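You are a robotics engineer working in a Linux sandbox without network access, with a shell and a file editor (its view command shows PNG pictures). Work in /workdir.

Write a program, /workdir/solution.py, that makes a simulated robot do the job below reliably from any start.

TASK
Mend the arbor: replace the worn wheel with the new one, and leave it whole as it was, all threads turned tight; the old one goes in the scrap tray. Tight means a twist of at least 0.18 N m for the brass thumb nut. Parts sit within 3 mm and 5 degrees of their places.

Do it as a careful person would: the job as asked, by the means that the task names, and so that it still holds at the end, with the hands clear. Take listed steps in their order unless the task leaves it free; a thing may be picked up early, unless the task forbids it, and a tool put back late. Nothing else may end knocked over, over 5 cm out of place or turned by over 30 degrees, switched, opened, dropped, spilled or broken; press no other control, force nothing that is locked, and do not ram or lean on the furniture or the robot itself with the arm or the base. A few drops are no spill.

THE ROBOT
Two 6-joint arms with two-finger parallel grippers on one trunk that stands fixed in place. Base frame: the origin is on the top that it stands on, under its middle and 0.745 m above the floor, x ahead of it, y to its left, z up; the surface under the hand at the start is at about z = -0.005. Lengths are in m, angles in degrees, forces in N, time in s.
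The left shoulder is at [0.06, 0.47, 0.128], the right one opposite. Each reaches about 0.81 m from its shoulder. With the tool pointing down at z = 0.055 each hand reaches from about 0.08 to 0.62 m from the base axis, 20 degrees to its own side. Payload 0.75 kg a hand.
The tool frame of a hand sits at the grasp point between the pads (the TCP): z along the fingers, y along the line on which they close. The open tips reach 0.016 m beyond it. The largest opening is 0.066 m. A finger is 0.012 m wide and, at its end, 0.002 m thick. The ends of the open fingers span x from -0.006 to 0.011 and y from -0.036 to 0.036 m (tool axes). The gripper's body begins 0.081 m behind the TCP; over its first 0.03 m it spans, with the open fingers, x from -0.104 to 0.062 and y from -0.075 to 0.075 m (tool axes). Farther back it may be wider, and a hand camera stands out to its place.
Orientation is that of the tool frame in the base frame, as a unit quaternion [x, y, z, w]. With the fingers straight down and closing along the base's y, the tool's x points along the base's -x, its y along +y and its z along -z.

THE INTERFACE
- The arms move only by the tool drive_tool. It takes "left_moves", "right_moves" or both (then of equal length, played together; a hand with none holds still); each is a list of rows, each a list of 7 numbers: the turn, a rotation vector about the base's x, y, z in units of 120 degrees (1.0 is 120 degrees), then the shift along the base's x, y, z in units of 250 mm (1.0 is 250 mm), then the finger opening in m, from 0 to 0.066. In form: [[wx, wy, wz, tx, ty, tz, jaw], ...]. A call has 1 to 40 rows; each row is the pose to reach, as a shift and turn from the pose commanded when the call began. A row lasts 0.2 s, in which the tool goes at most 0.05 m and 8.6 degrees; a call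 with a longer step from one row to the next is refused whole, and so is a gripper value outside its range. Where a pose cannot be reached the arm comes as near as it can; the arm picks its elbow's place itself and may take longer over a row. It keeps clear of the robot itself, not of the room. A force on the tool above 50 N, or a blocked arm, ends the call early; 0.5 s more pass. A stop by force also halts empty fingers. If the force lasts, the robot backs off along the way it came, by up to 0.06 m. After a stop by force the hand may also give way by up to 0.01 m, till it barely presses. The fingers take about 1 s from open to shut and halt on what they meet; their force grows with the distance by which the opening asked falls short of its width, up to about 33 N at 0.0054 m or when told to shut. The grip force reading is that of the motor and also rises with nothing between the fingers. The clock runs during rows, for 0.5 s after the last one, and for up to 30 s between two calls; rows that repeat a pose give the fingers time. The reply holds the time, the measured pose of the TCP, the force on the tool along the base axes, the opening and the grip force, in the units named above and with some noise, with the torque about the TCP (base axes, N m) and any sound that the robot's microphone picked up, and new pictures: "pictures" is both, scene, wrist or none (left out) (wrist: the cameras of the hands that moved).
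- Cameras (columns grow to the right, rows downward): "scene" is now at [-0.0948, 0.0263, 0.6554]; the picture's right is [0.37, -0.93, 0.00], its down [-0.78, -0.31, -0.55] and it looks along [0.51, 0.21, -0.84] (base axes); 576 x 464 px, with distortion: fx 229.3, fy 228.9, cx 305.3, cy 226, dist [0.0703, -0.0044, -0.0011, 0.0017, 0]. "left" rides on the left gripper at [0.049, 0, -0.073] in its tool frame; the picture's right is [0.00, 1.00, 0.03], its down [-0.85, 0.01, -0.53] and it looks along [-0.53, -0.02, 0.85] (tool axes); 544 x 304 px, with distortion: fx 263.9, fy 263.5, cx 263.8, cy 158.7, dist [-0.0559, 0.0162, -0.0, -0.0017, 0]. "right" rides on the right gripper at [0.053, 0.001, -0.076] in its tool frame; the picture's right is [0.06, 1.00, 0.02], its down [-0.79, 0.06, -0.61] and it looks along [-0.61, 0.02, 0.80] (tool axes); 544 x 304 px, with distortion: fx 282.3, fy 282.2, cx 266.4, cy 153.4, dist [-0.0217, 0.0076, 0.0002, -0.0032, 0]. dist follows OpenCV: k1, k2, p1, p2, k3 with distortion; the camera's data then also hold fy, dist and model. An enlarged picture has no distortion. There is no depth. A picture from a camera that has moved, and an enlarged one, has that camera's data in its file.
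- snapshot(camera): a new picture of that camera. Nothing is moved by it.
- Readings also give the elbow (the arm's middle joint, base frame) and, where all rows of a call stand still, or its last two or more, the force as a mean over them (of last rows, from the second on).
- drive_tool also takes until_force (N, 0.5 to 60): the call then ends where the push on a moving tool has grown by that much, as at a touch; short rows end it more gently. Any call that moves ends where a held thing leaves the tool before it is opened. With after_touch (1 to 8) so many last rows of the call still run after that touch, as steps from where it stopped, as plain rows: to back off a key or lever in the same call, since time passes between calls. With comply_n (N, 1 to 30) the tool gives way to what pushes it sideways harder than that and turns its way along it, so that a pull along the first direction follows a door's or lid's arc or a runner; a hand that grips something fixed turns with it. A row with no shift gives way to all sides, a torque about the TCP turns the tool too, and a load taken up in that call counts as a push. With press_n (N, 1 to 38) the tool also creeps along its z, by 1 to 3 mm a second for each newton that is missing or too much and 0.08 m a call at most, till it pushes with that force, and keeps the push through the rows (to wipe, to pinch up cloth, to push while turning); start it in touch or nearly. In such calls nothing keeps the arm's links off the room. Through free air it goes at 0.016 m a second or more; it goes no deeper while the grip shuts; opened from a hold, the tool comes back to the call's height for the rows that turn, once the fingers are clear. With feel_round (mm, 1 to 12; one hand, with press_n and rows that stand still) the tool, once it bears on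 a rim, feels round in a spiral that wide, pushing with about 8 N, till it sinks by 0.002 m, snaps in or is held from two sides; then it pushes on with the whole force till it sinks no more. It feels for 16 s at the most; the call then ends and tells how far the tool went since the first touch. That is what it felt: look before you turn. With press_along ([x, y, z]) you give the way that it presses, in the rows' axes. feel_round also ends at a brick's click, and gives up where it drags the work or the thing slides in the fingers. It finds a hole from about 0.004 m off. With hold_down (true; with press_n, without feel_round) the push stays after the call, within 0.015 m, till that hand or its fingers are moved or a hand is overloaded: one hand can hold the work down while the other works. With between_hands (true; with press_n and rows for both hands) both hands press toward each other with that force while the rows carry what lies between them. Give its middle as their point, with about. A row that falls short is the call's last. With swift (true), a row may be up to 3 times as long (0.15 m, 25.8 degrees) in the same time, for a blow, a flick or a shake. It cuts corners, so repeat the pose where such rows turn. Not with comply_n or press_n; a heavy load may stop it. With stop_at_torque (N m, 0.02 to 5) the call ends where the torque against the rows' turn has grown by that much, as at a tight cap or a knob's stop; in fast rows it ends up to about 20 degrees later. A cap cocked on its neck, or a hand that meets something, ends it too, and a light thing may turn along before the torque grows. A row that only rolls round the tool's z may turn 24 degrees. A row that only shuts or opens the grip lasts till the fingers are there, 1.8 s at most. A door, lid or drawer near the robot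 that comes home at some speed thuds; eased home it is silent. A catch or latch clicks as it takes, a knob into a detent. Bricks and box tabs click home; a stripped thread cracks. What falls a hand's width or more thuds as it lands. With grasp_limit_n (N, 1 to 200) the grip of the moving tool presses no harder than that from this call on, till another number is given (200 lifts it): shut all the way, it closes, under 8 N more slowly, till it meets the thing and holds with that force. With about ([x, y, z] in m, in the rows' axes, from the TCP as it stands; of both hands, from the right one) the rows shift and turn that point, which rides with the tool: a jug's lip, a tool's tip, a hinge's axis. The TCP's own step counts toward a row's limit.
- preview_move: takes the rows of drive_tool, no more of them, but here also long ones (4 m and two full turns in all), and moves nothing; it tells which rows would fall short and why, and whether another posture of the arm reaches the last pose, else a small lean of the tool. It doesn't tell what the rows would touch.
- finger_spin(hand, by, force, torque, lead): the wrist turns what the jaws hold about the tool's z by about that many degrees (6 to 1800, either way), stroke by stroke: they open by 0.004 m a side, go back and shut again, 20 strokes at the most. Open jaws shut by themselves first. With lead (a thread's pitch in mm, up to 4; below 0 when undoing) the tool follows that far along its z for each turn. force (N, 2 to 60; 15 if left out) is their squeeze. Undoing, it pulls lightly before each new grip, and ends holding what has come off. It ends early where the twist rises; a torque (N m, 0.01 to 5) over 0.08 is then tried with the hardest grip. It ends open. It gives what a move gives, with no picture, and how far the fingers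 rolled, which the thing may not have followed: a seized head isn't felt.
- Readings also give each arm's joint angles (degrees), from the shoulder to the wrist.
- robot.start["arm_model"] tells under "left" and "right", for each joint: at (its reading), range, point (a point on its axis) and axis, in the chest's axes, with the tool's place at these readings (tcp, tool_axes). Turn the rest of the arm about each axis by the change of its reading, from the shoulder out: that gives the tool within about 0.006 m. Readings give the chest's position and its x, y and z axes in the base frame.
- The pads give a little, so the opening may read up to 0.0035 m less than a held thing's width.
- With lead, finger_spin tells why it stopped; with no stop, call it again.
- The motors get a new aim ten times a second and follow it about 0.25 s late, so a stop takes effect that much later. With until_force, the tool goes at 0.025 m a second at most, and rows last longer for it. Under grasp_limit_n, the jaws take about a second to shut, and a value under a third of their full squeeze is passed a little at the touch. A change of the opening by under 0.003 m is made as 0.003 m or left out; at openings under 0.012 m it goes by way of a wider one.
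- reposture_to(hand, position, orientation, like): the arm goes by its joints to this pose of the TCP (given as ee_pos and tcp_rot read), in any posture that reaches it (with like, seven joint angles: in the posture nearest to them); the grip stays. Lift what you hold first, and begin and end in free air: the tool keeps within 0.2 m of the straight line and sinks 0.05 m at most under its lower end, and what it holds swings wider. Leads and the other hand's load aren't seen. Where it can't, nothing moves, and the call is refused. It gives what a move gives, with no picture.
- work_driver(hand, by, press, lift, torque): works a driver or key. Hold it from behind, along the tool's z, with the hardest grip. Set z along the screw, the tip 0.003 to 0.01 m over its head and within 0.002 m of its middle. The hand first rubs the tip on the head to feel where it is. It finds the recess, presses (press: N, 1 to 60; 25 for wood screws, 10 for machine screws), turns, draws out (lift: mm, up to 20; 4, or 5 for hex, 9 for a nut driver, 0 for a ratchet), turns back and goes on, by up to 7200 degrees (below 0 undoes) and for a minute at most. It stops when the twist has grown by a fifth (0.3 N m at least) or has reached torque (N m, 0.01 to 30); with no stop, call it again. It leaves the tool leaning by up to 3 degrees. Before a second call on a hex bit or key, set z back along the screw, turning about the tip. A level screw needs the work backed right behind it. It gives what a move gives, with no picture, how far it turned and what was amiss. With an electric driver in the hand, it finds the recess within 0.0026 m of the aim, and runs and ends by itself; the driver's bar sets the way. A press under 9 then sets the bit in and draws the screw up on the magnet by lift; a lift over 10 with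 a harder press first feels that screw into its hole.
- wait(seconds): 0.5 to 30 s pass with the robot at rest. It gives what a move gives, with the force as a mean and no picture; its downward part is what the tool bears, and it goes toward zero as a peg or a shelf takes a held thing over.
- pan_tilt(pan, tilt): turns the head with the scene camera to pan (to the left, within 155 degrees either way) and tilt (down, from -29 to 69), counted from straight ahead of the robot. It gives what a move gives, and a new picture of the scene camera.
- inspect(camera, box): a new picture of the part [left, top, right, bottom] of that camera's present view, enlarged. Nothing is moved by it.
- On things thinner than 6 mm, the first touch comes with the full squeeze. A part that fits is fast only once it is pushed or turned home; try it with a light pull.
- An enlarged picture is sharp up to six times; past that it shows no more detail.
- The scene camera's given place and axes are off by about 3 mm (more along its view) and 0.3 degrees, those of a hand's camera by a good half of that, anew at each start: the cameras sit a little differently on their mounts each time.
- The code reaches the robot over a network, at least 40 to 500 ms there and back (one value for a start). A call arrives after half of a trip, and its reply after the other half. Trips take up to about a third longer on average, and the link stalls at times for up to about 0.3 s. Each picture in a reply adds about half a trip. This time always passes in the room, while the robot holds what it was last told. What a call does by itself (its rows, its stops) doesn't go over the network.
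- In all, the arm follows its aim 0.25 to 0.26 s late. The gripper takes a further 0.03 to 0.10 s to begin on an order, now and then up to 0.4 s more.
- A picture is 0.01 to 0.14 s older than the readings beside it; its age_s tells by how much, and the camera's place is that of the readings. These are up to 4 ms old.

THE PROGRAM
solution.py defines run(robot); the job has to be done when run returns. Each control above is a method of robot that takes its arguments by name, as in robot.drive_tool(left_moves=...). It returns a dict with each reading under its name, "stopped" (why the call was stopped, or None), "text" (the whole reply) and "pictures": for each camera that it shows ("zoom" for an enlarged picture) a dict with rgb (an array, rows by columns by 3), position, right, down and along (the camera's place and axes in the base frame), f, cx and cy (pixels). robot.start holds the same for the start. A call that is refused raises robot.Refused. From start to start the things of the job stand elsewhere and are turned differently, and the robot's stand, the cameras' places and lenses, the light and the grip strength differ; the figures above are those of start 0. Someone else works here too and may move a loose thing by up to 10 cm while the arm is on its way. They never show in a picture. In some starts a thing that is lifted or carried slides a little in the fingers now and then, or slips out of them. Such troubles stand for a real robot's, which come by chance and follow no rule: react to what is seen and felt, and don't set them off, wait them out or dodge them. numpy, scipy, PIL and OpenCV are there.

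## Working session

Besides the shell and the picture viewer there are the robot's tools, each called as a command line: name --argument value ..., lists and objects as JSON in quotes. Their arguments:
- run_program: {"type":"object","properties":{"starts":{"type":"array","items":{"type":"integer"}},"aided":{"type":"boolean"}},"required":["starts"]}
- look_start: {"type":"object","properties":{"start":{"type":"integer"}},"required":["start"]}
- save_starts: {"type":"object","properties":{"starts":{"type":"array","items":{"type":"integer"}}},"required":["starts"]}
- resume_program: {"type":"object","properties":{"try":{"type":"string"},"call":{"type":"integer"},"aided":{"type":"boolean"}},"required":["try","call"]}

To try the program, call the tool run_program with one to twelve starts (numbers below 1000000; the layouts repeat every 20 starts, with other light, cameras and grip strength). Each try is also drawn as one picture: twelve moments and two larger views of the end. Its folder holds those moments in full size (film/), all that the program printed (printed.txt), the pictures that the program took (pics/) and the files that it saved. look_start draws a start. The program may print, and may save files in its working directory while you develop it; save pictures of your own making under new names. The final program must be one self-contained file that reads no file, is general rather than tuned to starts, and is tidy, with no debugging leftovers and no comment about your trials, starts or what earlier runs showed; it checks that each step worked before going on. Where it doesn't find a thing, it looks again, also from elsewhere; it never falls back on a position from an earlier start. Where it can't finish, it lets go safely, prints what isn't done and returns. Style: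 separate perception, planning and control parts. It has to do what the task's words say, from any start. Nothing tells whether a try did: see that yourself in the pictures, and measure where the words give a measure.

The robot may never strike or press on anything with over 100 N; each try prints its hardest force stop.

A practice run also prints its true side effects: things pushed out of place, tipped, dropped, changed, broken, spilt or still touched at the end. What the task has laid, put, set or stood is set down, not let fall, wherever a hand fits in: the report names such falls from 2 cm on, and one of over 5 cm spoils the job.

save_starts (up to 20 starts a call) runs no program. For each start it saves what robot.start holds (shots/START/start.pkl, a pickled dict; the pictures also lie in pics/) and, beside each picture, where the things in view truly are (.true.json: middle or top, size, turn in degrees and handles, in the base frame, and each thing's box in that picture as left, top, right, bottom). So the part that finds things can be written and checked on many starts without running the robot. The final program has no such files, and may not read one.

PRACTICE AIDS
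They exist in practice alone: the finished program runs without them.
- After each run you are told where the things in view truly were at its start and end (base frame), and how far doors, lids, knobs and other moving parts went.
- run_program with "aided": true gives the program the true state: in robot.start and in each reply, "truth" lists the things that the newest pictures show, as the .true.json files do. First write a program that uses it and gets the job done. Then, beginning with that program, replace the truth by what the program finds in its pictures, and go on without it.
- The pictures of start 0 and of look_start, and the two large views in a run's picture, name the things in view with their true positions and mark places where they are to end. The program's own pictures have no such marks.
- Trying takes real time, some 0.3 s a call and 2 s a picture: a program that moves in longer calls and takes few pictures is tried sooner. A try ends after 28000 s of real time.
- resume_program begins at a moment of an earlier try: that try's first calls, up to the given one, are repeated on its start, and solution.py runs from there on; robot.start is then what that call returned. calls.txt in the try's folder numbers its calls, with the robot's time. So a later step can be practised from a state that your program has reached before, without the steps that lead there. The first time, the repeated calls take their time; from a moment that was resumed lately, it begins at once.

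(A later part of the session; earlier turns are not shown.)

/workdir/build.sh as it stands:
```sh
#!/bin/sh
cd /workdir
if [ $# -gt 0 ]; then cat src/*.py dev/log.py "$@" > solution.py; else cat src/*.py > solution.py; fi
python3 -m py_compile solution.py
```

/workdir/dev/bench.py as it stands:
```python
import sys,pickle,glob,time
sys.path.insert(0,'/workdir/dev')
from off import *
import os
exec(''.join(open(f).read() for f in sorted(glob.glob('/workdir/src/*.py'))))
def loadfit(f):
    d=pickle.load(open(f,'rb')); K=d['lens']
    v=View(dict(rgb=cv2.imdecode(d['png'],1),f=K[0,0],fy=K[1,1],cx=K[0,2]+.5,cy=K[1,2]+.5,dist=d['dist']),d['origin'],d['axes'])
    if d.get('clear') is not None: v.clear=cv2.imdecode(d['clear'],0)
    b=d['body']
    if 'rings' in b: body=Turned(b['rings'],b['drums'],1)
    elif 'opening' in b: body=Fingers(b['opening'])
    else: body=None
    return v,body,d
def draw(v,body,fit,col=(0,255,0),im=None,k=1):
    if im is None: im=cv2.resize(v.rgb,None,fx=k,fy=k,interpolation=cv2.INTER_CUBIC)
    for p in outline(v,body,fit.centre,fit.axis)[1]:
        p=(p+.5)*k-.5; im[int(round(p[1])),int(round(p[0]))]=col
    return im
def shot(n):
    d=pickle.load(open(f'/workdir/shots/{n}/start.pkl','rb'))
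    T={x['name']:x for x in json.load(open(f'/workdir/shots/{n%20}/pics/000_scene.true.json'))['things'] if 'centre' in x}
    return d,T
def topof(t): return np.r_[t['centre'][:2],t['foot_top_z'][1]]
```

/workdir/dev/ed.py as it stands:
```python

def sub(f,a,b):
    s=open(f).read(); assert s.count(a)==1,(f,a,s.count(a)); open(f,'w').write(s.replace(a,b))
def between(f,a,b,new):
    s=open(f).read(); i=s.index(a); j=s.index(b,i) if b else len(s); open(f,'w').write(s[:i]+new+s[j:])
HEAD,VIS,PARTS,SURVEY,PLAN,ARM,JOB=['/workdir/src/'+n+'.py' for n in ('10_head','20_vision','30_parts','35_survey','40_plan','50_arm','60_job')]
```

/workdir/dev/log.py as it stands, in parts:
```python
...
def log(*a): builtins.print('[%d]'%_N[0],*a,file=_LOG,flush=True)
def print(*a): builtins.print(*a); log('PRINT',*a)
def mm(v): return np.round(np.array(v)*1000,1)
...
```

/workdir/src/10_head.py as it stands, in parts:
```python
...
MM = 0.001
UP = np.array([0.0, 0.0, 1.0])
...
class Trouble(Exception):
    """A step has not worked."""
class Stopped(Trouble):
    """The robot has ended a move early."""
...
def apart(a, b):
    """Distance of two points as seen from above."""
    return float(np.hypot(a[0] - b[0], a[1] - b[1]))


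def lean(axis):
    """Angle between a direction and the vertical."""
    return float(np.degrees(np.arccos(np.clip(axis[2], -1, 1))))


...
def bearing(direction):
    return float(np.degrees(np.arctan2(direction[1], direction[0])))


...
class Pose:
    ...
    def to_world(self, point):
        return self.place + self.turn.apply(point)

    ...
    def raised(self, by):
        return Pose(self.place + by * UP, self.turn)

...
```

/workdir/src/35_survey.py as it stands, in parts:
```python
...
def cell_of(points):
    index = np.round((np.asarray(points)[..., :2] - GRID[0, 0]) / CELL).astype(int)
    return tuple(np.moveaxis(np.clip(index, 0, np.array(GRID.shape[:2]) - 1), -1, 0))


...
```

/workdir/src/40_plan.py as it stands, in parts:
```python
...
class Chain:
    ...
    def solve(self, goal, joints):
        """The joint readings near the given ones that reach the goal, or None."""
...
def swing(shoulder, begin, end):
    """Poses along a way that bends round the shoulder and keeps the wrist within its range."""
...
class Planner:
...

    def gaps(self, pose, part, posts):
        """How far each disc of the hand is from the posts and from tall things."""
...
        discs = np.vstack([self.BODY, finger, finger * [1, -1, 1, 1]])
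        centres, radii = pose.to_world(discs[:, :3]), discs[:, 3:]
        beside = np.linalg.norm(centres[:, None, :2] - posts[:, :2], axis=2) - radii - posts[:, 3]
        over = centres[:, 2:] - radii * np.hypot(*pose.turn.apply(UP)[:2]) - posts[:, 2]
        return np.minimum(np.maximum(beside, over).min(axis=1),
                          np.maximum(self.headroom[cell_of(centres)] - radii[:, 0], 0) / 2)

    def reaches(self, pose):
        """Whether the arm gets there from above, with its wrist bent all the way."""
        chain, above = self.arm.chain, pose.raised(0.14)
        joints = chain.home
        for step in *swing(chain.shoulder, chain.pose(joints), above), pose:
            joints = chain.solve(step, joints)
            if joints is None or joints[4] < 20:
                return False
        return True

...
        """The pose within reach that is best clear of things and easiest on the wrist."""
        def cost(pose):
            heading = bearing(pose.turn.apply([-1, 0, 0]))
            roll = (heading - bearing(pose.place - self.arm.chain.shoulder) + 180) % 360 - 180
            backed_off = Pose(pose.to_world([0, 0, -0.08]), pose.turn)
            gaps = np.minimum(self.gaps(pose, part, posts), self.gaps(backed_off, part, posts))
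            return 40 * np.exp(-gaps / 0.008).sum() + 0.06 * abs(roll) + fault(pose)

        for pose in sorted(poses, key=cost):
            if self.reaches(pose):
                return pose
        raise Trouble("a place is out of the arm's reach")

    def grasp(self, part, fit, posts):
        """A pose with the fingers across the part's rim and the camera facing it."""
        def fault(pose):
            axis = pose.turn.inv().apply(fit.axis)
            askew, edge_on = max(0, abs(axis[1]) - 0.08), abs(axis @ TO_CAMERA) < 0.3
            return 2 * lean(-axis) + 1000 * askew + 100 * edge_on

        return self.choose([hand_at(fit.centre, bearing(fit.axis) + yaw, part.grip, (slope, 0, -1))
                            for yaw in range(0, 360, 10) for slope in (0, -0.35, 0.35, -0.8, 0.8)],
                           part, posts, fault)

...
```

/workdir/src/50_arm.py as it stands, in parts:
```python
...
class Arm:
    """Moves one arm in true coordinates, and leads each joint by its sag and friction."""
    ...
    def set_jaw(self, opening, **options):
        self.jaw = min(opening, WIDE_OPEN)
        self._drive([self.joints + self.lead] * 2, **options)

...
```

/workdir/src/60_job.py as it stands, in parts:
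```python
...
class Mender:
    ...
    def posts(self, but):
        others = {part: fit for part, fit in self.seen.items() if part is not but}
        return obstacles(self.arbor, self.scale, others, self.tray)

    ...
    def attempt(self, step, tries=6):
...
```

```bash
cd /workdir && cat > /tmp/e.py <<'EOF'
exec(open('/workdir/dev/ed.py').read())
between(PLAN,"    def gaps(","    def grasp(",'''    def gaps(self, pose, part, posts):
        """How far each disc of the hand is from the nearest post."""
        finger = self.FINGER + [0, part.opening / 2, 0, 0]
        discs = np.vstack([self.BODY, finger, finger * [1, -1, 1, 1]])
        centres, radii = pose.to_world(discs[:, :3]), discs[:, 3:]
        beside = np.linalg.norm(centres[:, None, :2] - posts[:, :2], axis=2) - radii - posts[:, 3]
        over = centres[:, 2:] - radii * np.hypot(*pose.turn.apply(UP)[:2]) - posts[:, 2]
        return np.maximum(beside, over).min(axis=1)

    def clearance(self, pose):
        """How far the gripper's body is from tall things."""
        return (self.headroom[cell_of(pose.to_world(self.BODY[:, :3]))] - self.BODY[:, 3]).min()

    def reaches(self, pose):
        """Whether the arm gets there from above, with its wrist bent all the way."""
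        chain = self.arm.chain
        joints = chain.home
        for step in *swing(chain.shoulder, chain.pose(joints), pose.raised(0.14)), pose:
            joints = chain.solve(step, joints)
            if joints is None or joints[4] < 20 or abs(joints[5]) > 160:
                return False
        return True

    def choose(self, poses, part, posts, fault=lambda pose: 0):
        """The pose within reach that is best clear of things and easiest on the wrist."""
        def cost(pose):
            heading = bearing(pose.turn.apply([-1, 0, 0]))
            roll = (heading - bearing(pose.place - self.arm.chain.shoulder) + 180) % 360 - 180
            both = pose, Pose(pose.to_world([0, 0, -0.08]), pose.turn)
            gaps = np.min([self.gaps(each, part, posts) for each in both], axis=0)
            clearance = min(0.04, *map(self.clearance, both))
            return 60 * np.exp(-gaps / 0.005).sum() - clearance / MM + 0.06 * abs(roll) + fault(pose)

        for pose in sorted(poses, key=cost):
            if self.reaches(pose):
                return pose
        raise Trouble("a place is out of the arm's reach")

''')
sub(PLAN,"return 2 * lean(-axis) + 1000 * askew + 100 * edge_on","return 4 * lean(-axis) + 1000 * askew + 200 * edge_on")
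EOF
python3 /tmp/e.py; python3 /tmp/t.py | head -30
cat > dev/drop.py <<'EOF'
# dev: let go of parts in mid carry
P_DROP=0.22; MAXD={'thumb nut':4,'flange':2,'felt wheel':2,'worn wheel':1,'new wheel':1}
_COUNT={}; _M=[None]; _RNG=np.random.default_rng(); _IN=[False]
_init=Mender.__init__
def init(self,robot): _init(self,robot); _M[0]=self
Mender.__init__=init
_travel=Arm.travel
def travel(self,*a):
    _IN[0]=True
    try: return _travel(self,*a)
    finally: _IN[0]=False
Arm.travel=travel
_follow2=Arm.follow
def follow2(self,poses,free=True):
    m=_M[0]
    if m.held and _IN[0] and len(poses)>3 and lean(-m.hold.axis)<8 and _COUNT.get(m.held.name,0)<MAXD[m.held.name] and _RNG.random()<P_DROP*(2.5 if apart(poses[0].place,poses[-1].place)>0.04 else 0.7):
        _COUNT[m.held.name]=_COUNT.get(m.held.name,0)+1
        n=_RNG.integers(0,len(poses)-1); w=self.width+0.005; real=SPY.r
        class Once:
            def drive_tool(s,left_moves):
                SPY.r=real
                for r in left_moves[n:]: r[6]=min(w,0.066)
                return real.drive_tool(left_moves=left_moves[:n+3])
        SPY.r=Once(); log('DROP',m.held.name,mm(poses[n].place)); print('   DROP',m.held.name)
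        _follow2(self,poses[:n+3],free); self.set_jaw(0); raise Stopped('dropped')
    return _follow2(self,poses,free)
Arm.follow=follow2
Mender.attempt.__defaults__=(10,)
EOF
./build.sh dev/spy.py dev/drop.py
```

```text
0  -66/ -0/18 -102/ -0/44  -11/ -0/43   14/ -0/16  -12/ -0/27  -11/ -0/43 -102/ -0/44  -66/ -0/18 230 0.3
1    3/ -0/24   28/ -0/19    2/ -0/41   -9/ -0/18  -46/ -0/54    2/ -0/41   28/ -0/19    3/ -0/24 182 0.2
2  -45/ -0/28   41/ -0/19  -15/ -0/30 -142/ -0/16   -0/ -0/63  -15/ -0/30   41/ -0/19  -45/ -0/28 239 0.2
3   22/ -0/20    8/ -0/20    0/ -0/31  -37/ -0/16 -126/ -0/20    0/ -0/31    8/ -0/20   22/ -0/20 90 0.2
4  -49/ -0/27  -56/ -0/15  106/ -0/53   -4/ -0/18  -62/ -0/26  106/ -0/53  -56/ -0/15  -49/ -0/27 104 0.2
5  -66/ -0/27 -108/ -0/19   -2/ -0/34  149/ -0/18   25/ -0/32   -2/ -0/53 -108/ -0/19  -66/ -0/27 168 0.2
6  -61/ -0/28   37/ -0/17   24/ -0/23  -23/ -0/16  -86/ -0/12   24/ -0/23   37/ -0/17  -61/ -0/28 81 0.2
7   -9/ -0/26   12/ -0/18   -1/ -0/26 -109/ -0/18   33/ -0/27   -1/ -0/53   12/ -0/18   -9/ -0/26 120 0.2
8 -123/ -0/16    2/ -0/16   37/ -0/23   13/ -0/16   30/ -0/38   37/ -0/23    2/ -0/16 -123/ -0/16 223 0.2
9  -98/ -0/14   20/ -0/15   57/ -0/21  -95/ -0/16   15/ -0/38   57/ -0/21   20/ -0/15  -98/ -0/14 173 0.3
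10   35/ -0/16    4/ -0/18  129/ -0/28  -81/ -0/16   22/ -0/44  129/ -0/28    4/ -0/18   35/ -0/16 169 0.3
11   -9/ -0/21  -43/ -0/23    2/ -0/37  -47/ -0/16   -5/ -0/27    2/ -0/37  -43/ -0/23   -9/ -0/21 104 0.2
12   19/ -0/20    3/ -0/20    2/ -0/33 -117/ -0/16   14/ -0/51    2/ -0/33    3/ -0/20   19/ -0/20 174 0.2
13  -49/ -0/22   18/ -0/21   48/ -0/48   -1/ -0/18    1/ -0/34   48/ -0/51   18/ -0/21  -49/ -0/22 136 0.2
14  -45/ -0/26  118/ -0/22 -112/ -0/33  -41/ -0/16   -3/ -0/39 -112/ -0/60  118/ -0/22  -45/ -0/26 185 0.2
15  -20/ -0/30  -26/ -0/24    4/ -0/36   -5/ -0/18    3/ -0/36    4/ -0/36  -26/ -0/24  -20/ -0/30 125 0.2
16  -10/ -0/22   35/ -0/24   -3/ -0/23  -10/ -0/18   28/ -0/18   -3/ -0/23   35/ -0/24  -10/ -0/22 95 0.2
17  -35/ -0/28   -1/ -0/31   18/ -0/28   16/ -0/18    1/ -0/29   18/ -0/79   -1/ -0/31  -35/ -0/28 119 0.2
18  -54/ -0/16  -16/ -0/28  -27/ -0/38   26/ -0/16   -3/ -0/46  -27/ -0/38  -16/ -0/28  -54/ -0/16 141 0.3
19   20/ -0/17  -30/ -0/21   23/ -0/35  -90/ -0/16  -14/ -0/24   23/ -0/35  -30/ -0/21   20/ -0/17 98 0.3
20 -146/ -0/21 -111/ -0/44  -10/ -0/39   12/ -0/16    7/ -0/38  -10/ -0/39 -111/ -0/44 -146/ -0/21 230 0.3
21  -77/ -0/26   28/ -0/19    2/ -0/41   -8/ -0/18  -26/ -0/46    2/ -0/41   28/ -0/19  -77/ -0/26 182 0.2
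22  -45/ -0/28   41/ -0/19  -15/ -0/30  -52/ -0/16   -0/ -0/63  -15/ -0/30   41/ -0/19  -45/ -0/28 239 0.2
23   22/ -0/20    8/ -0/20    0/ -0/31  -37/ -0/16  -16/ -0/23    0/ -0/31    8/ -0/20   22/ -0/20 90 0.2
24   20/ -0/18   33/ -0/21  -15/ -0/50   -6/ -0/16  -23/ -0/28  -15/ -0/84   33/ -0/21   20/ -0/18 104 0.2
25   23/ -0/16 -117/ -0/17   -2/ -0/34  149/ -0/18   25/ -0/32   -2/ -0/53 -117/ -0/17   23/ -0/16 168 0.3
26 -151/ -0/16   27/ -0/14   24/ -0/23 -113/ -0/16  -86/ -0/12   24/ -0/23   27/ -0/14 -151/ -0/16 81 0.3
27   -9/ -0/26   12/ -0/18   -1/ -0/26 -110/ -0/18   23/ -0/24   -1/ -0/53   12/ -0/18   -9/ -0/26 120 0.2
28    2/ -0/16  120/ -0/17  139/ -0/48   15/ -0/16   30/ -0/38  139/ -0/48  120/ -0/17    2/ -0/16 223 0.2
29    8/ -0/16  -98/ -0/13   -1/ -0/46  -95/ -0/16   15/ -0/38   -1/ -0/54  -98/ -0/13    8/ -0/16 173 0.2
```

```bash
cd /workdir && ls && wc -l src/*.py && cat src/00_*.py src/10_*.py
```

```text
__pycache__
backup
build.sh
dev
mont.py
pics
runs
shots
solution.py
src
start0
   82 src/10_head.py
  226 src/20_vision.py
   94 src/30_parts.py
  193 src/35_survey.py
  186 src/40_plan.py
  193 src/50_arm.py
  407 src/60_job.py
 1381 total
"""Replace the worn wheel of the polishing arbor.

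The head camera finds the things. The left arm then calibrates itself on the arbor with its hand
camera, takes the stack apart, scraps the worn wheel and builds the stack up again.

Lengths are in m and angles in degrees. The parts' measures are nominal: all of them are
multiplied by one scale, which the calibration finds.
"""
from contextlib import suppress
from dataclasses import dataclass, field
from functools import partial

import cv2
import numpy as np
from scipy.optimize import least_squares
from scipy.spatial.transform import Rotation as Rot

MM = 0.001
UP = np.array([0.0, 0.0, 1.0])
WIDE_OPEN = 0.066


class Trouble(Exception):
    """A step has not worked."""


class Stopped(Trouble):
    """The robot has ended a move early."""


def unit(v):
    return v / np.linalg.norm(v, axis=-1, keepdims=True)


def apart(a, b):
    """Distance of two points as seen from above."""
    return float(np.hypot(a[0] - b[0], a[1] - b[1]))


def lean(axis):
    """Angle between a direction and the vertical."""
    return float(np.degrees(np.arccos(np.clip(axis[2], -1, 1))))


def frame_of(axis):
    """Rows x, y, z of a frame whose z is the axis."""
    x = unit(np.cross([0.0, 1.0, 0.0], axis))
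    return np.array([x, np.cross(axis, x), axis])


def turned(yaw):
    return Rot.from_euler("z", yaw, degrees=True)


def bearing(direction):
    return float(np.degrees(np.arctan2(direction[1], direction[0])))


def pointing_down(yaw):
    """The tool's orientation with its fingers straight down and its camera facing along yaw."""
    return turned(yaw) * Rot.from_quat([0, 1, 0, 0])


@dataclass
class Pose:
    place: np.ndarray
    turn: Rot

    def to_world(self, point):
        return self.place + self.turn.apply(point)

    def to_local(self, point):
        return self.turn.inv().apply(point - self.place)

    def raised(self, by):
        return Pose(self.place + by * UP, self.turn)

    def bringing(self, point, place):
        """The same orientation, with a point of its frame at that place."""
        return Pose(place - self.turn.apply(point), self.turn)

cat: 'src/00_*.py': No such file or directory
```

```bash
cd /workdir && cat src/2*.py src/3*.py
```

```text
# ------------------------------------------------------------------------------------------------
# Perception: pictures and outlines
# ------------------------------------------------------------------------------------------------

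class View:
    """A picture with its camera; origin and axes replace the camera's given place."""

    def __init__(self, picture, origin=None, axes=None):
        self.rgb = np.asarray(picture["rgb"], np.uint8)
        if origin is None:
            origin = np.array(picture["position"], float)
            axes = Rot.from_matrix([picture[k] for k in ("right", "down", "along")]).as_matrix()
        self.origin, self.axes = origin, axes
        self.f = picture["f"]
        self.lens = np.array([[self.f, 0, picture["cx"] - 0.5],
                              [0, picture.get("fy", self.f), picture["cy"] - 0.5], [0, 0, 1]])
        self.dist = np.array(picture.get("dist", np.zeros(5)), float)
        self.size = np.array(self.rgb.shape[1::-1])
        self.tone = cv2.GaussianBlur(16 * np.sqrt(self.rgb.astype(np.float32) + 8), (0, 0), 0.9)
        self.clear = np.ones(self.rgb.shape[:2], np.uint8)

    def project(self, points):
        local = (np.asarray(points) - self.origin) @ self.axes.T
        depth = np.maximum(local[..., 2], 1e-4)
        x, y = local[..., 0] / depth, local[..., 1] / depth
        k1, k2, p1, p2, k3 = self.dist
        r2 = np.minimum(x * x + y * y, 3)
        radial = 1 + r2 * (k1 + r2 * (k2 + r2 * k3))
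        u = x * radial + 2 * p1 * x * y + p2 * (r2 + 2 * x * x)
        v = y * radial + p1 * (r2 + 2 * y * y) + 2 * p2 * x * y
        return np.stack([u, v], -1) * np.diag(self.lens)[:2] + self.lens[:2, 2]

    def ray(self, pixel):
        x, y = cv2.undistortPoints(np.array([[pixel]], float), self.lens, self.dist).ravel()
        return unit(np.array([x, y, 1]) @ self.axes)

    def at_height(self, point, z):
        """Where the line of sight through a point is at that height."""
        sight = point - self.origin
        return self.origin + sight * (z - self.origin[2]) / sight[2]

    def hide(self, corners):
        """Note that a convex thing with these corners is in front of all else."""
        hull = cv2.convexHull(np.clip(self.project(corners), -9999, 9999).astype(np.int32))
        cv2.fillConvexPoly(self.clear, hull, 0)
        cv2.polylines(self.clear, [hull], True, 0, 7)

    def shows(self, pixels, margin=3):
        u, v = np.moveaxis(np.clip(pixels, 0, self.size - 1).astype(int), -1, 0)
        inside = np.all((pixels >= margin) & (pixels < self.size - 1 - margin), axis=-1)
        return inside & (self.clear[v, u] > 0)

    def box_round(self, point, height):
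        """The part of the picture that shows so much round a point."""
        share = min(1.0, height * self.f / ((point - self.origin) @ self.axes[2]) / self.size[1])
        size = self.size * abs(share)
        corner = np.clip(self.project(point) - size / 2, 0, self.size - size)
        return [int(v) for v in (*corner, *(corner + size))]


def sample(image, pixels):
    pixels = pixels.astype(np.float32)
    return cv2.remap(image, pixels[..., 0], pixels[..., 1], cv2.INTER_LINEAR,
                     borderMode=cv2.BORDER_REPLICATE)


def circle(radius, height):
    a = np.linspace(0, 2 * np.pi, int(max(48, 5000 * radius)), endpoint=False)
    return np.c_[radius * np.cos(a), radius * np.sin(a), np.full(len(a), height)]


class Turned:
    """A round body: its edges (radius, height) and the drums (radius, foot, top) that hide them."""

    def __init__(self, rings, drums, scale=MM):
        self.rings = np.array(rings, float).reshape(-1, 2) * scale
        self.drums = np.array(drums, float).reshape(-1, 3) * scale

    def scaled(self, scale):
        return Turned(self.rings, self.drums, scale)

    def raised(self, by):
        return Turned(self.rings + [0, by], self.drums + [0, by, by], 1)

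    def __add__(self, other):
        return Turned([*self.rings, *other.rings], [*self.drums, *other.drums], 1)

    def edges(self, eye):
        """Points and tangents of the edges that can be seen from the eye."""
        points = np.vstack([circle(*ring) for ring in self.rings])
        sight = eye - points
        nearest = -(points[:, :2] * sight[:, :2]).sum(1) / (sight[:, :2] ** 2).sum(1)
        seen = np.ones(len(points), bool)
        for radius, foot, top in self.drums:
            enters = np.maximum(foot - points[:, 2], MM) / sight[:, 2]
            leaves = (top - points[:, 2]) / sight[:, 2]
            passing = points + np.clip(nearest, enters, leaves)[:, None] * sight
            seen &= (leaves <= enters) | (np.hypot(*passing[:, :2].T) >= radius)
        return points[seen], unit(np.cross(UP, points[seen]))


class Fingers:
    """The outline of the two fingertips in the tool's frame."""

    CORNERS = MM * np.array([[-9.6, 2.6, -4], [-2.3, 0.5, 16], [7.7, 0.5, 16], [7.7, 2, 16],
                             [10.8, 8.8, 1]])
    ROOT = MM * np.array([[-24, 7, -44], [-24, 29, -44], [20, 7, -44], [20, 29, -44]])

    def __init__(self, opening):
        self.opening = opening

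    def both(self, corners):
        return [(corners + [0, self.opening / 2, 0]) * [1, side, 1] for side in (1, -1)]

    def hulls(self):
        return self.both(np.vstack([self.CORNERS, self.ROOT]))

    def edges(self, eye):
        points, tangents = [], []
        for corners in self.both(self.CORNERS):
            for a, b in zip(corners, corners[1:]):
                line = np.linspace(a, b, min(32, int(np.linalg.norm(b - a) / (0.3 * MM))))[1:-1]
                points.append(line)
                tangents.append(np.tile(unit(b - a), (len(line), 1)))
        return np.vstack(points), np.vstack(tangents)


@dataclass
class Fit:
    """Where a body was found, and the share of its outline that lies on edges of the picture."""
    centre: np.ndarray
    axis: np.ndarray = field(default_factory=UP.copy)
    support: float = 0.0


def outline(view, body, centre, axis):
    """The body's edge points (from its centre), their pixels and their normals in the picture."""
    frame = frame_of(axis)
    points, tangents = (v @ frame for v in body.edges(frame @ (view.origin - centre)))
    pixels = view.project(centre + points)
    along = unit(view.project(centre + points + 1e-4 * tangents) - pixels + 1e-9)
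    seen = view.shows(pixels)
    return points[seen], pixels[seen], (along[:, ::-1] * [-1, 1])[seen]


def nearest_edges(view, pixels, normals, reach):
    """How far along each normal the picture has an edge, and a weight for it (0: none)."""
    steps = np.arange(-reach - 1, reach + 1.01, 0.5)
    profile = sample(view.tone, pixels[:, None] + steps[:, None] * normals[:, None])
    slope = np.linalg.norm(profile[:, 2:] - profile[:, :-2], axis=2)
    before, here, after, steps = slope[:, :-2], slope[:, 1:-1], slope[:, 2:], steps[2:-2]
    merit = (here > before) * (here >= after) * here / (here + 8)
    merit = merit * np.exp(-0.8 * (steps / reach) ** 2)
    best = np.arange(len(pixels)), merit.argmax(1)
    a, b, c = before[best], here[best], after[best]
    found = (merit[best] > 0) & (b > 2)
    offsets = steps[best[1]] + 0.25 * (a - c) / np.minimum(a - 2 * b + c, -1e-6)
    return np.where(found, offsets, 0), np.where(found, b / (b + 6), 0)


def search(view, body, centre, axis, reach, depth, count=3):
    """The places where the outline matches best, within reach across the view and depth along it."""
    gx, gy = (cv2.Sobel(view.tone, cv2.CV_32F, *d) / 8 for d in ((1, 0), (0, 1)))
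    xx, xy, yy = (gx * gx).sum(2), (gx * gy).sum(2), (gy * gy).sum(2)
    distance = np.linalg.norm(centre - view.origin)
    w = int(reach * view.f / distance)
    cos2, sin2 = (np.pad(cv2.GaussianBlur(g / (xx + yy + 16), (0, 0), 1.2) * view.clear, w)
                  for g in (xx - yy, 2 * xy))
    peaks, steps = [], int(depth / distance / 0.02)
    for stretch in 1 + 0.02 * np.arange(-steps, steps + 1):
        arm = (centre - view.origin) * stretch
        _, pixels, normals = outline(view, body, view.origin + arm, axis)
        match = np.zeros((2 * w + 1, 2 * w + 1), np.float32)
        for (u, v), (a, b) in zip(np.round(pixels).astype(int), normals.astype(np.float32)):
            window = np.s_[v:v + 2 * w + 1, u:u + 2 * w + 1]
            match += (a * a - b * b) * cos2[window] + 2 * a * b * sin2[window]
        for _ in range(2):
            _, score, _, shift = cv2.minMaxLoc(match / max(len(pixels), 1))
            cv2.circle(match, shift, 4, 0, -1)
            ray = view.ray(view.project(centre) + shift - w)
            peaks.append((score, view.origin + ray * (arm @ view.axes[2]) / (ray @ view.axes[2])))
    return [place for _, place in sorted(peaks, key=lambda peak: -peak[0])[:count]]


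def refine(view, body, centre, axis, tilt, reaches):
    """Pull the outline onto the picture's edges; tilt is how far the axis may be off."""
    expected, give = axis, np.radians(tilt)
    for reach in reaches:
        points, pixels, normals = outline(view, body, centre, axis)
        if len(points) < 20:
            return Fit(centre, axis)
        offsets, strength = nearest_edges(view, pixels, normals, reach)
        across = frame_of(axis)[:2]
        motions = [*np.eye(3), *(np.cross(a, points) for a in across)]
        slopes = np.array([((view.project(centre + points + 1e-5 * m) - pixels) * normals).sum(1)
                           for m in motions]).T / 1e-5
        stiffness = np.array([1e4, 1e4, 1e4, 25 / give ** 2, 25 / give ** 2])
        rest = np.r_[0, 0, 0, across @ np.cross(axis, expected)]
        weights = strength
        for power in (1, 1, 2, 2, 2, 2):
            step = np.linalg.solve(slopes.T @ (slopes * weights[:, None]) + np.diag(stiffness),
                                   slopes.T @ (weights * offsets) + stiffness * rest)
            misses = slopes @ step - offsets
            weights = strength / (1 + (misses / (0.3 * reach)) ** 2) ** power
        centre, axis = centre + step[:3], Rot.from_rotvec(step[3:] @ across).apply(axis)
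    return Fit(centre, axis, support(view, body, centre, axis))


def support(view, body, centre, axis):
    """The share of the outline that has an edge of the same direction under it."""
    _, pixels, normals = outline(view, body, centre, axis)
    if len(pixels) < 20:
        return 0.0
    offsets, strength = nearest_edges(view, pixels, normals, 2)
    at = (pixels + offsets[:, None] * normals)[:, None]
    across, along = (np.linalg.norm(sample(view.tone, at + d[:, None])
                                    - sample(view.tone, at - d[:, None]), axis=2)[:, 0]
                     for d in (normals, normals[:, ::-1] * [-1, 1]))
    return float(np.mean((strength > 0) & (abs(offsets) < 1.5) & (across > 2.5 * along)))


def locate(view, body, centre, axis=UP, reach=0.01, depth=0.005, tilt=1.0):
    """The best fit of a body near where it is expected."""
    return max((refine(view, body, place, axis, tilt, reaches)
                for place in search(view, body, centre, axis, reach, depth)
                for reaches in ((3, 2, 2), (6, 4, 3, 2, 2))), key=lambda fit: fit.support)


# ------------------------------------------------------------------------------------------------
# Perception: the parts of the arbor
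# ------------------------------------------------------------------------------------------------

LIGHT, RED, YELLOW = range(3)


def tints(rgb):
    """How light, how red and how yellow colours are."""
    r, g, b = np.moveaxis(np.log(rgb.astype(np.float32) + 8), -1, 0)
    return np.stack([(r + g + b) / 3, r - g, g - b], -1)


@dataclass(frozen=True)
class Part:
    """A part of the stack. Its place is the middle of the rim by which it is held."""
    name: str
    radius: float
    top: float          # over its place
    foot: float         # under its place
    seat: float         # its place on the arbor
    grip: tuple         # its place in the tool's frame when it is held well
    colour: tuple       # its tints from near by
    mark: tuple         # the tint that sets it off from the bench, and from how much to how much
    body: Turned

    @property
    def opening(self):
        """Of the fingers that are to go round it."""
        return min(2 * self.radius + 0.02, WIDE_OPEN)

    def rests_at(self, axis):
        """How high its place is over what it lies on, with its axis that way."""
        return max(self.foot * axis[2], -self.top * axis[2]) + self.radius * np.hypot(*axis[:2])


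WHEEL = dict(radius=28 * MM, top=9 * MM, foot=9 * MM, grip=(2 * MM, 0, 11.5 * MM),
             body=Turned([(27.8, 8.6), (28, -8), (5.6, 8.5)], [(28, -9, 9)]))
NEW = Part("new wheel", seat=-27 * MM, colour=(3.9, 1.1, -0.1), mark=(RED, 0.3, 1.2), **WHEEL)
WORN = Part("worn wheel", seat=-27 * MM, colour=(3.6, 0.1, 0), mark=(LIGHT, -0.2, -1.2), **WHEEL)
FELT = Part("felt wheel", seat=-9 * MM, colour=(4.9, 0.1, 0.1), mark=(LIGHT, -0.4, 0.5), **WHEEL)
FLANGE = Part("flange", radius=18 * MM, top=4.5 * MM, foot=4.5 * MM, seat=4.5 * MM,
              grip=(2 * MM, 0, 12 * MM), colour=(4.1, 0.1, 0), mark=(YELLOW, 0.5, 0),
              body=Turned([(17.5, 4.5), (18, 3.4), (6.1, 4.5), (5.3, 3.7)], [(18, -4.5, 4.5)]))
NUT = Part("thumb nut", radius=16 * MM, top=5.5 * MM, foot=10.5 * MM, seat=19.5 * MM,
           grip=(2.5 * MM, 0, 9.5 * MM), colour=(4.1, 0.3, 1), mark=(YELLOW, 0, 0.8),
           body=Turned([(15.5, 5.5), (16.05, -5.3), (6.2, 5.5)], [(16.1, -5.5, 5.5)]))
PARTS = NEW, WORN, FELT, FLANGE, NUT
COLLAR = Turned([(9, 10.5)], [])        # of the thumb nut, when its underside is seen

# Heights over the top of the felt wheel, which is the arbor's place.
BENCH, SHAFT_END, NUT_OFF = -93 * MM, 27.5 * MM, 30 * MM
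STACK = Turned([(27.8, -0.4), (28, -16.5), (27.95, -33.9)],
               [(28, -36, 0), (18, 0, 9), (16.3, 13, 29)])
STAND = Turned([], [(50, -93, -87), (22, -87, -36), (5, -36, 27.5)])
SHAFT = Turned([], [(5, -70, 0)])
SHAFT_FACE = Turned([(4.15, 0)], [])
NOTHING = Turned([], [])

SEEN = 0.62             # the support from which a part counts as seen
EVERY_WAY = [UP] + [Rot.from_euler("yz", (tilt, yaw), degrees=True).apply(UP)
                    for tilt, step in ((20, 60), (45, 40), (88, 20)) for yaw in range(0, 360, step)]


def recognise(view, part, scale, expected, hidden_by=NOTHING, **doubts):
    """How a part lies that is expected about so; the axis comes out of its top."""
    facing = expected.axis * np.sign(expected.axis @ (view.origin - expected.centre))
    fit = locate(view, (part.body + hidden_by).scaled(scale), expected.centre, facing, **doubts)
    if part is NUT:
        reverse = support(view, COLLAR.scaled(scale), fit.centre, fit.axis) > 0.6
    else:
        reverse = fit.axis @ expected.axis < 0
    return Fit(fit.centre, -fit.axis if reverse else fit.axis, fit.support)


def has_colour_of(part, view, fit):
    """Whether the face that was found is more like that part's than like another of its size."""
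    face = fit.centre + part.top * fit.axis * np.sign(fit.axis @ (view.origin - fit.centre))
    pixels = view.project(face + circle(0.7 * part.radius, 0) @ frame_of(fit.axis))
    colour = np.median(tints(sample(view.rgb, pixels[None])[0]), axis=0)
    alike = [other for other in PARTS if abs(other.radius - part.radius) < 5 * MM]
    return min(alike, key=lambda other: np.linalg.norm(colour - other.colour)) is part


def discover(view, part, scale, place):
    """A part somewhere round a place, however it may lie."""
    fits = [recognise(view, part, scale, Fit(place, axis), reach=0.04, depth=0.02, tilt=15)
            for axis in EVERY_WAY if axis @ unit(view.origin - place) > 0.15]
    fits = [fit for fit in fits if fit.support > SEEN and has_colour_of(part, view, fit)]
    if not fits:
        raise Trouble(f"the {part.name} is not there")
    return max(fits, key=lambda fit: fit.support)


# ------------------------------------------------------------------------------------------------
# Perception: the bench as the head camera shows it
# ------------------------------------------------------------------------------------------------

CELL = 3 * MM
GRID = np.dstack(np.meshgrid(np.arange(-0.09, 0.66, CELL), np.arange(-0.57, 0.57, CELL),
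                             indexing="ij"))


def ramp(value, none, full):
    return np.clip((value - none) / (full - none), 0, 1)


def disc(radius):
    size = 2 * round(radius / CELL) + 1
    return cv2.getStructuringElement(cv2.MORPH_ELLIPSE, (size, size))


def square(side, yaw):
    steps = np.arange(-0.111, 0.112, CELL)
    points = np.dstack(np.meshgrid(steps, steps, indexing="ij"))
    return abs(points @ turned(yaw).as_matrix()[:2, :2]).max(axis=2) < side / 2


def share(cells, shape):
    """The mean of the cells under a shape that is laid on each of them."""
    return cv2.filter2D(cells.astype(np.float32), -1, np.float32(shape / shape.sum()))


def cell_of(points):
    index = np.round((np.asarray(points)[..., :2] - GRID[0, 0]) / CELL).astype(int)
    return tuple(np.moveaxis(np.clip(index, 0, np.array(GRID.shape[:2]) - 1), -1, 0))


def distances(point):
    return np.linalg.norm(GRID - point[:2], axis=2)


def room(free):
    """Each cell's distance from the nearest one that is not free."""
    return cv2.distanceTransform(free.astype(np.uint8), cv2.DIST_L2, 5) * CELL


@dataclass
class Tray:
    """The scrap tray; its place is on the bench under its middle."""
    place: np.ndarray
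    yaw: float
    SIDE, HEIGHT, FLOOR = 0.11, 0.026, 3.5 * MM

    def rim(self):
        """Points along the top of its walls."""
        wall = [(self.SIDE / 2, self.SIDE * t, self.HEIGHT) for t in np.arange(-0.5, 0.5, 0.1)]
        return self.place + np.vstack([turned(self.yaw + 90 * k).apply(wall) for k in range(4)])


class Overview:
    """A picture of the whole bench, read cell by cell; level is the height of the bench top."""

    def __init__(self, view, level):
        self.view = view
        self.cells = np.dstack([GRID, np.full(GRID.shape[:2], level)])
        self.tints = tints(cv2.GaussianBlur(view.rgb, (0, 0), 0.6))
        middle = distances([0.15, 0]) < 0.22
        self.tints -= np.median(self.tint(0)[middle], axis=0)
        self.bare = self._bare()

    def tint(self, height, radius=0.0, spread=160):
        """The tint of an arc round each cell, facing the camera, less that of the bench."""
        toward = self.view.origin - self.cells
        facing = np.arctan2(toward[..., 1], toward[..., 0])
        samples = []
        for turn in np.radians(np.linspace(-spread, spread, 9 if radius else 1)):
            out = np.dstack([np.cos(facing + turn), np.sin(facing + turn), 0 * facing])
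            pixels = self.view.project(self.cells + radius * out + height * UP)
            samples.append(sample(self.tints, pixels))
        return np.mean(samples, axis=0)

    def _bare(self):
        """The cells that show the bench itself: its colour, with soft shadows at most."""
        flat = self.tint(0)
        smooth = cv2.GaussianBlur(flat, (0, 0), 1.2)
        rough = np.linalg.norm(smooth - cv2.GaussianBlur(flat, (0, 0), 2.4), axis=2)
        bare = ((rough < 0.03) & (abs(smooth[..., RED]) < 0.1) & (abs(smooth[..., YELLOW]) < 0.15)
                & (smooth[..., LIGHT] > -0.8) & self.view.shows(self.view.project(self.cells)))
        bare = cv2.medianBlur(bare.astype(np.uint8), 3)
        bare = cv2.morphologyEx(bare, cv2.MORPH_OPEN, disc(6 * MM))
        patches = cv2.connectedComponents(bare, connectivity=4)[1]
        return np.isin(patches, np.unique(patches[room(bare) > 0.05]))

    def best(self, score, count):
        """The cells where a score peaks, the best first."""
        places, score = [], score.copy()
        while len(places) < count and score.max() > 0.05:
            places.append(self.cells[np.unravel_index(score.argmax(), score.shape)])
            score[distances(places[-1]) < 0.04] = 0
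        return places

    def covered_by(self, place, radius, height):
        """The cells that an upright round thing stands on or hides."""
        eye, covered = self.view.origin, np.zeros(GRID.shape[:2], bool)
        above = eye[2] - self.cells[0, 0, 2]
        for stretch in above / (above - np.linspace(0, height, 6)):
            covered |= distances(eye + stretch * (place - eye)) < radius * stretch
        return covered

    def in_the_open(self, radius):
        """Whether there is bare bench round each cell, as there is not round a printed picture."""
        return ramp(share(self.bare, disc(radius + 0.04)), 0, 0.2)

    def arbor_score(self):
        """A brass nut on a light wheel on a dark one, over a bluish plate."""
        nut, felt = self.tint(0.119, 0.010), self.tint(0.092, 0.024, 90)
        worn, plate = self.tint(0.066, 0.028, 45), self.tint(0.005, 0.027, 70)
        return ((0.2 + ramp(nut[..., YELLOW] - felt[..., YELLOW], 0, 0.6))
                * ramp(felt[..., LIGHT] - worn[..., LIGHT], 0.3, 2.0)
                * ramp(felt[..., LIGHT], -0.5, 0.1) * ramp(plate[..., RED], 0.05, -0.2)
                * self.in_the_open(0.05))

    def part_score(self, part):
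        tint, none, full = part.mark
        colour = ramp(self.tint(part.foot + part.top, 0.7 * part.radius)[..., tint], none, full)
        return colour * share(~self.bare, disc(part.radius)) * self.in_the_open(part.radius)

    def tray(self):
        """The yellow square on the bench, or None."""
        yellow = ramp(self.tint(0.7 * Tray.HEIGHT)[..., YELLOW], 0.12, 0.28) * ~self.bare
        evidence = cv2.GaussianBlur(yellow - 0.3 * self.bare, (0, 0), 2)
        best, found, weight = 0.45, None, self.in_the_open(0.08)
        for yaw in range(0, 90, 5):
            score = share(evidence, square(Tray.SIDE + 0.01, yaw)) * weight
            if score.max() > best:
                best, found = score.max(), Tray(self.best(score, 1)[0], yaw)
        return found


class Head:
    """Finds things with the head camera; each guess by colour is checked in an enlarged view."""

    DIRECTIONS = (15, 58), (40, 52), (-20, 58)

    def __init__(self, robot):
        self.robot, self.direction, self.wide = robot, None, None
        self.shift, self.level = np.zeros(3), -0.005

    def _placed(self, picture):
        view = View(picture)
        view.origin = view.origin + self.shift
        return view

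    def overview(self, direction=DIRECTIONS[0]):
        if direction == self.direction:
            reply = self.robot.snapshot(camera="scene")
        else:
            reply = self.robot.pan_tilt(pan=direction[0], tilt=direction[1])
        self.direction, self.wide = direction, self._placed(reply["pictures"]["scene"])
        return Overview(self.wide, self.level)

    def look(self, point, height):
        reply = self.robot.inspect(camera="scene", box=self.wide.box_round(point, height))
        return self._placed(reply["pictures"]["zoom"])

    def find_arbor(self):
        """The arbor's place and the scale of its parts."""
        for overview in map(self.overview, self.DIRECTIONS):
            for foot in overview.best(overview.arbor_score(), 3):
                view = self.look(foot - BENCH * UP, 0.15)
                fit = locate(view, STACK, foot - BENCH * UP, reach=0.018, depth=0.08, tilt=0.1)
                if fit.support > 0.65:
                    sight = fit.centre - view.origin
                    scale = (self.level - view.origin[2]) / (sight[2] + BENCH)
                    return view.origin + scale * sight, scale
        raise Trouble("the arbor is not to be seen")

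    def find_tray(self):
        for overview in map(self.overview, self.DIRECTIONS):
            tray = overview.tray()
            if tray:
                return tray
        raise Trouble("the scrap tray is not to be seen")

    def find_part(self, part, scale, likely=1.0):
        """The place of a part that lies on the bench; likely weighs the cells."""
        for overview in map(self.overview, self.DIRECTIONS):
            for cell in overview.best(overview.part_score(part) * likely, 4):
                place = cell + part.foot * scale * UP
                view = self.look(place, 0.15)
                fit = locate(view, part.body.scaled(scale), place, reach=0.025, depth=0, tilt=0.1)
                if fit.support > 0.65:
                    return view.at_height(fit.centre, place[2])
        raise Trouble(f"the {part.name} is not to be seen")
```

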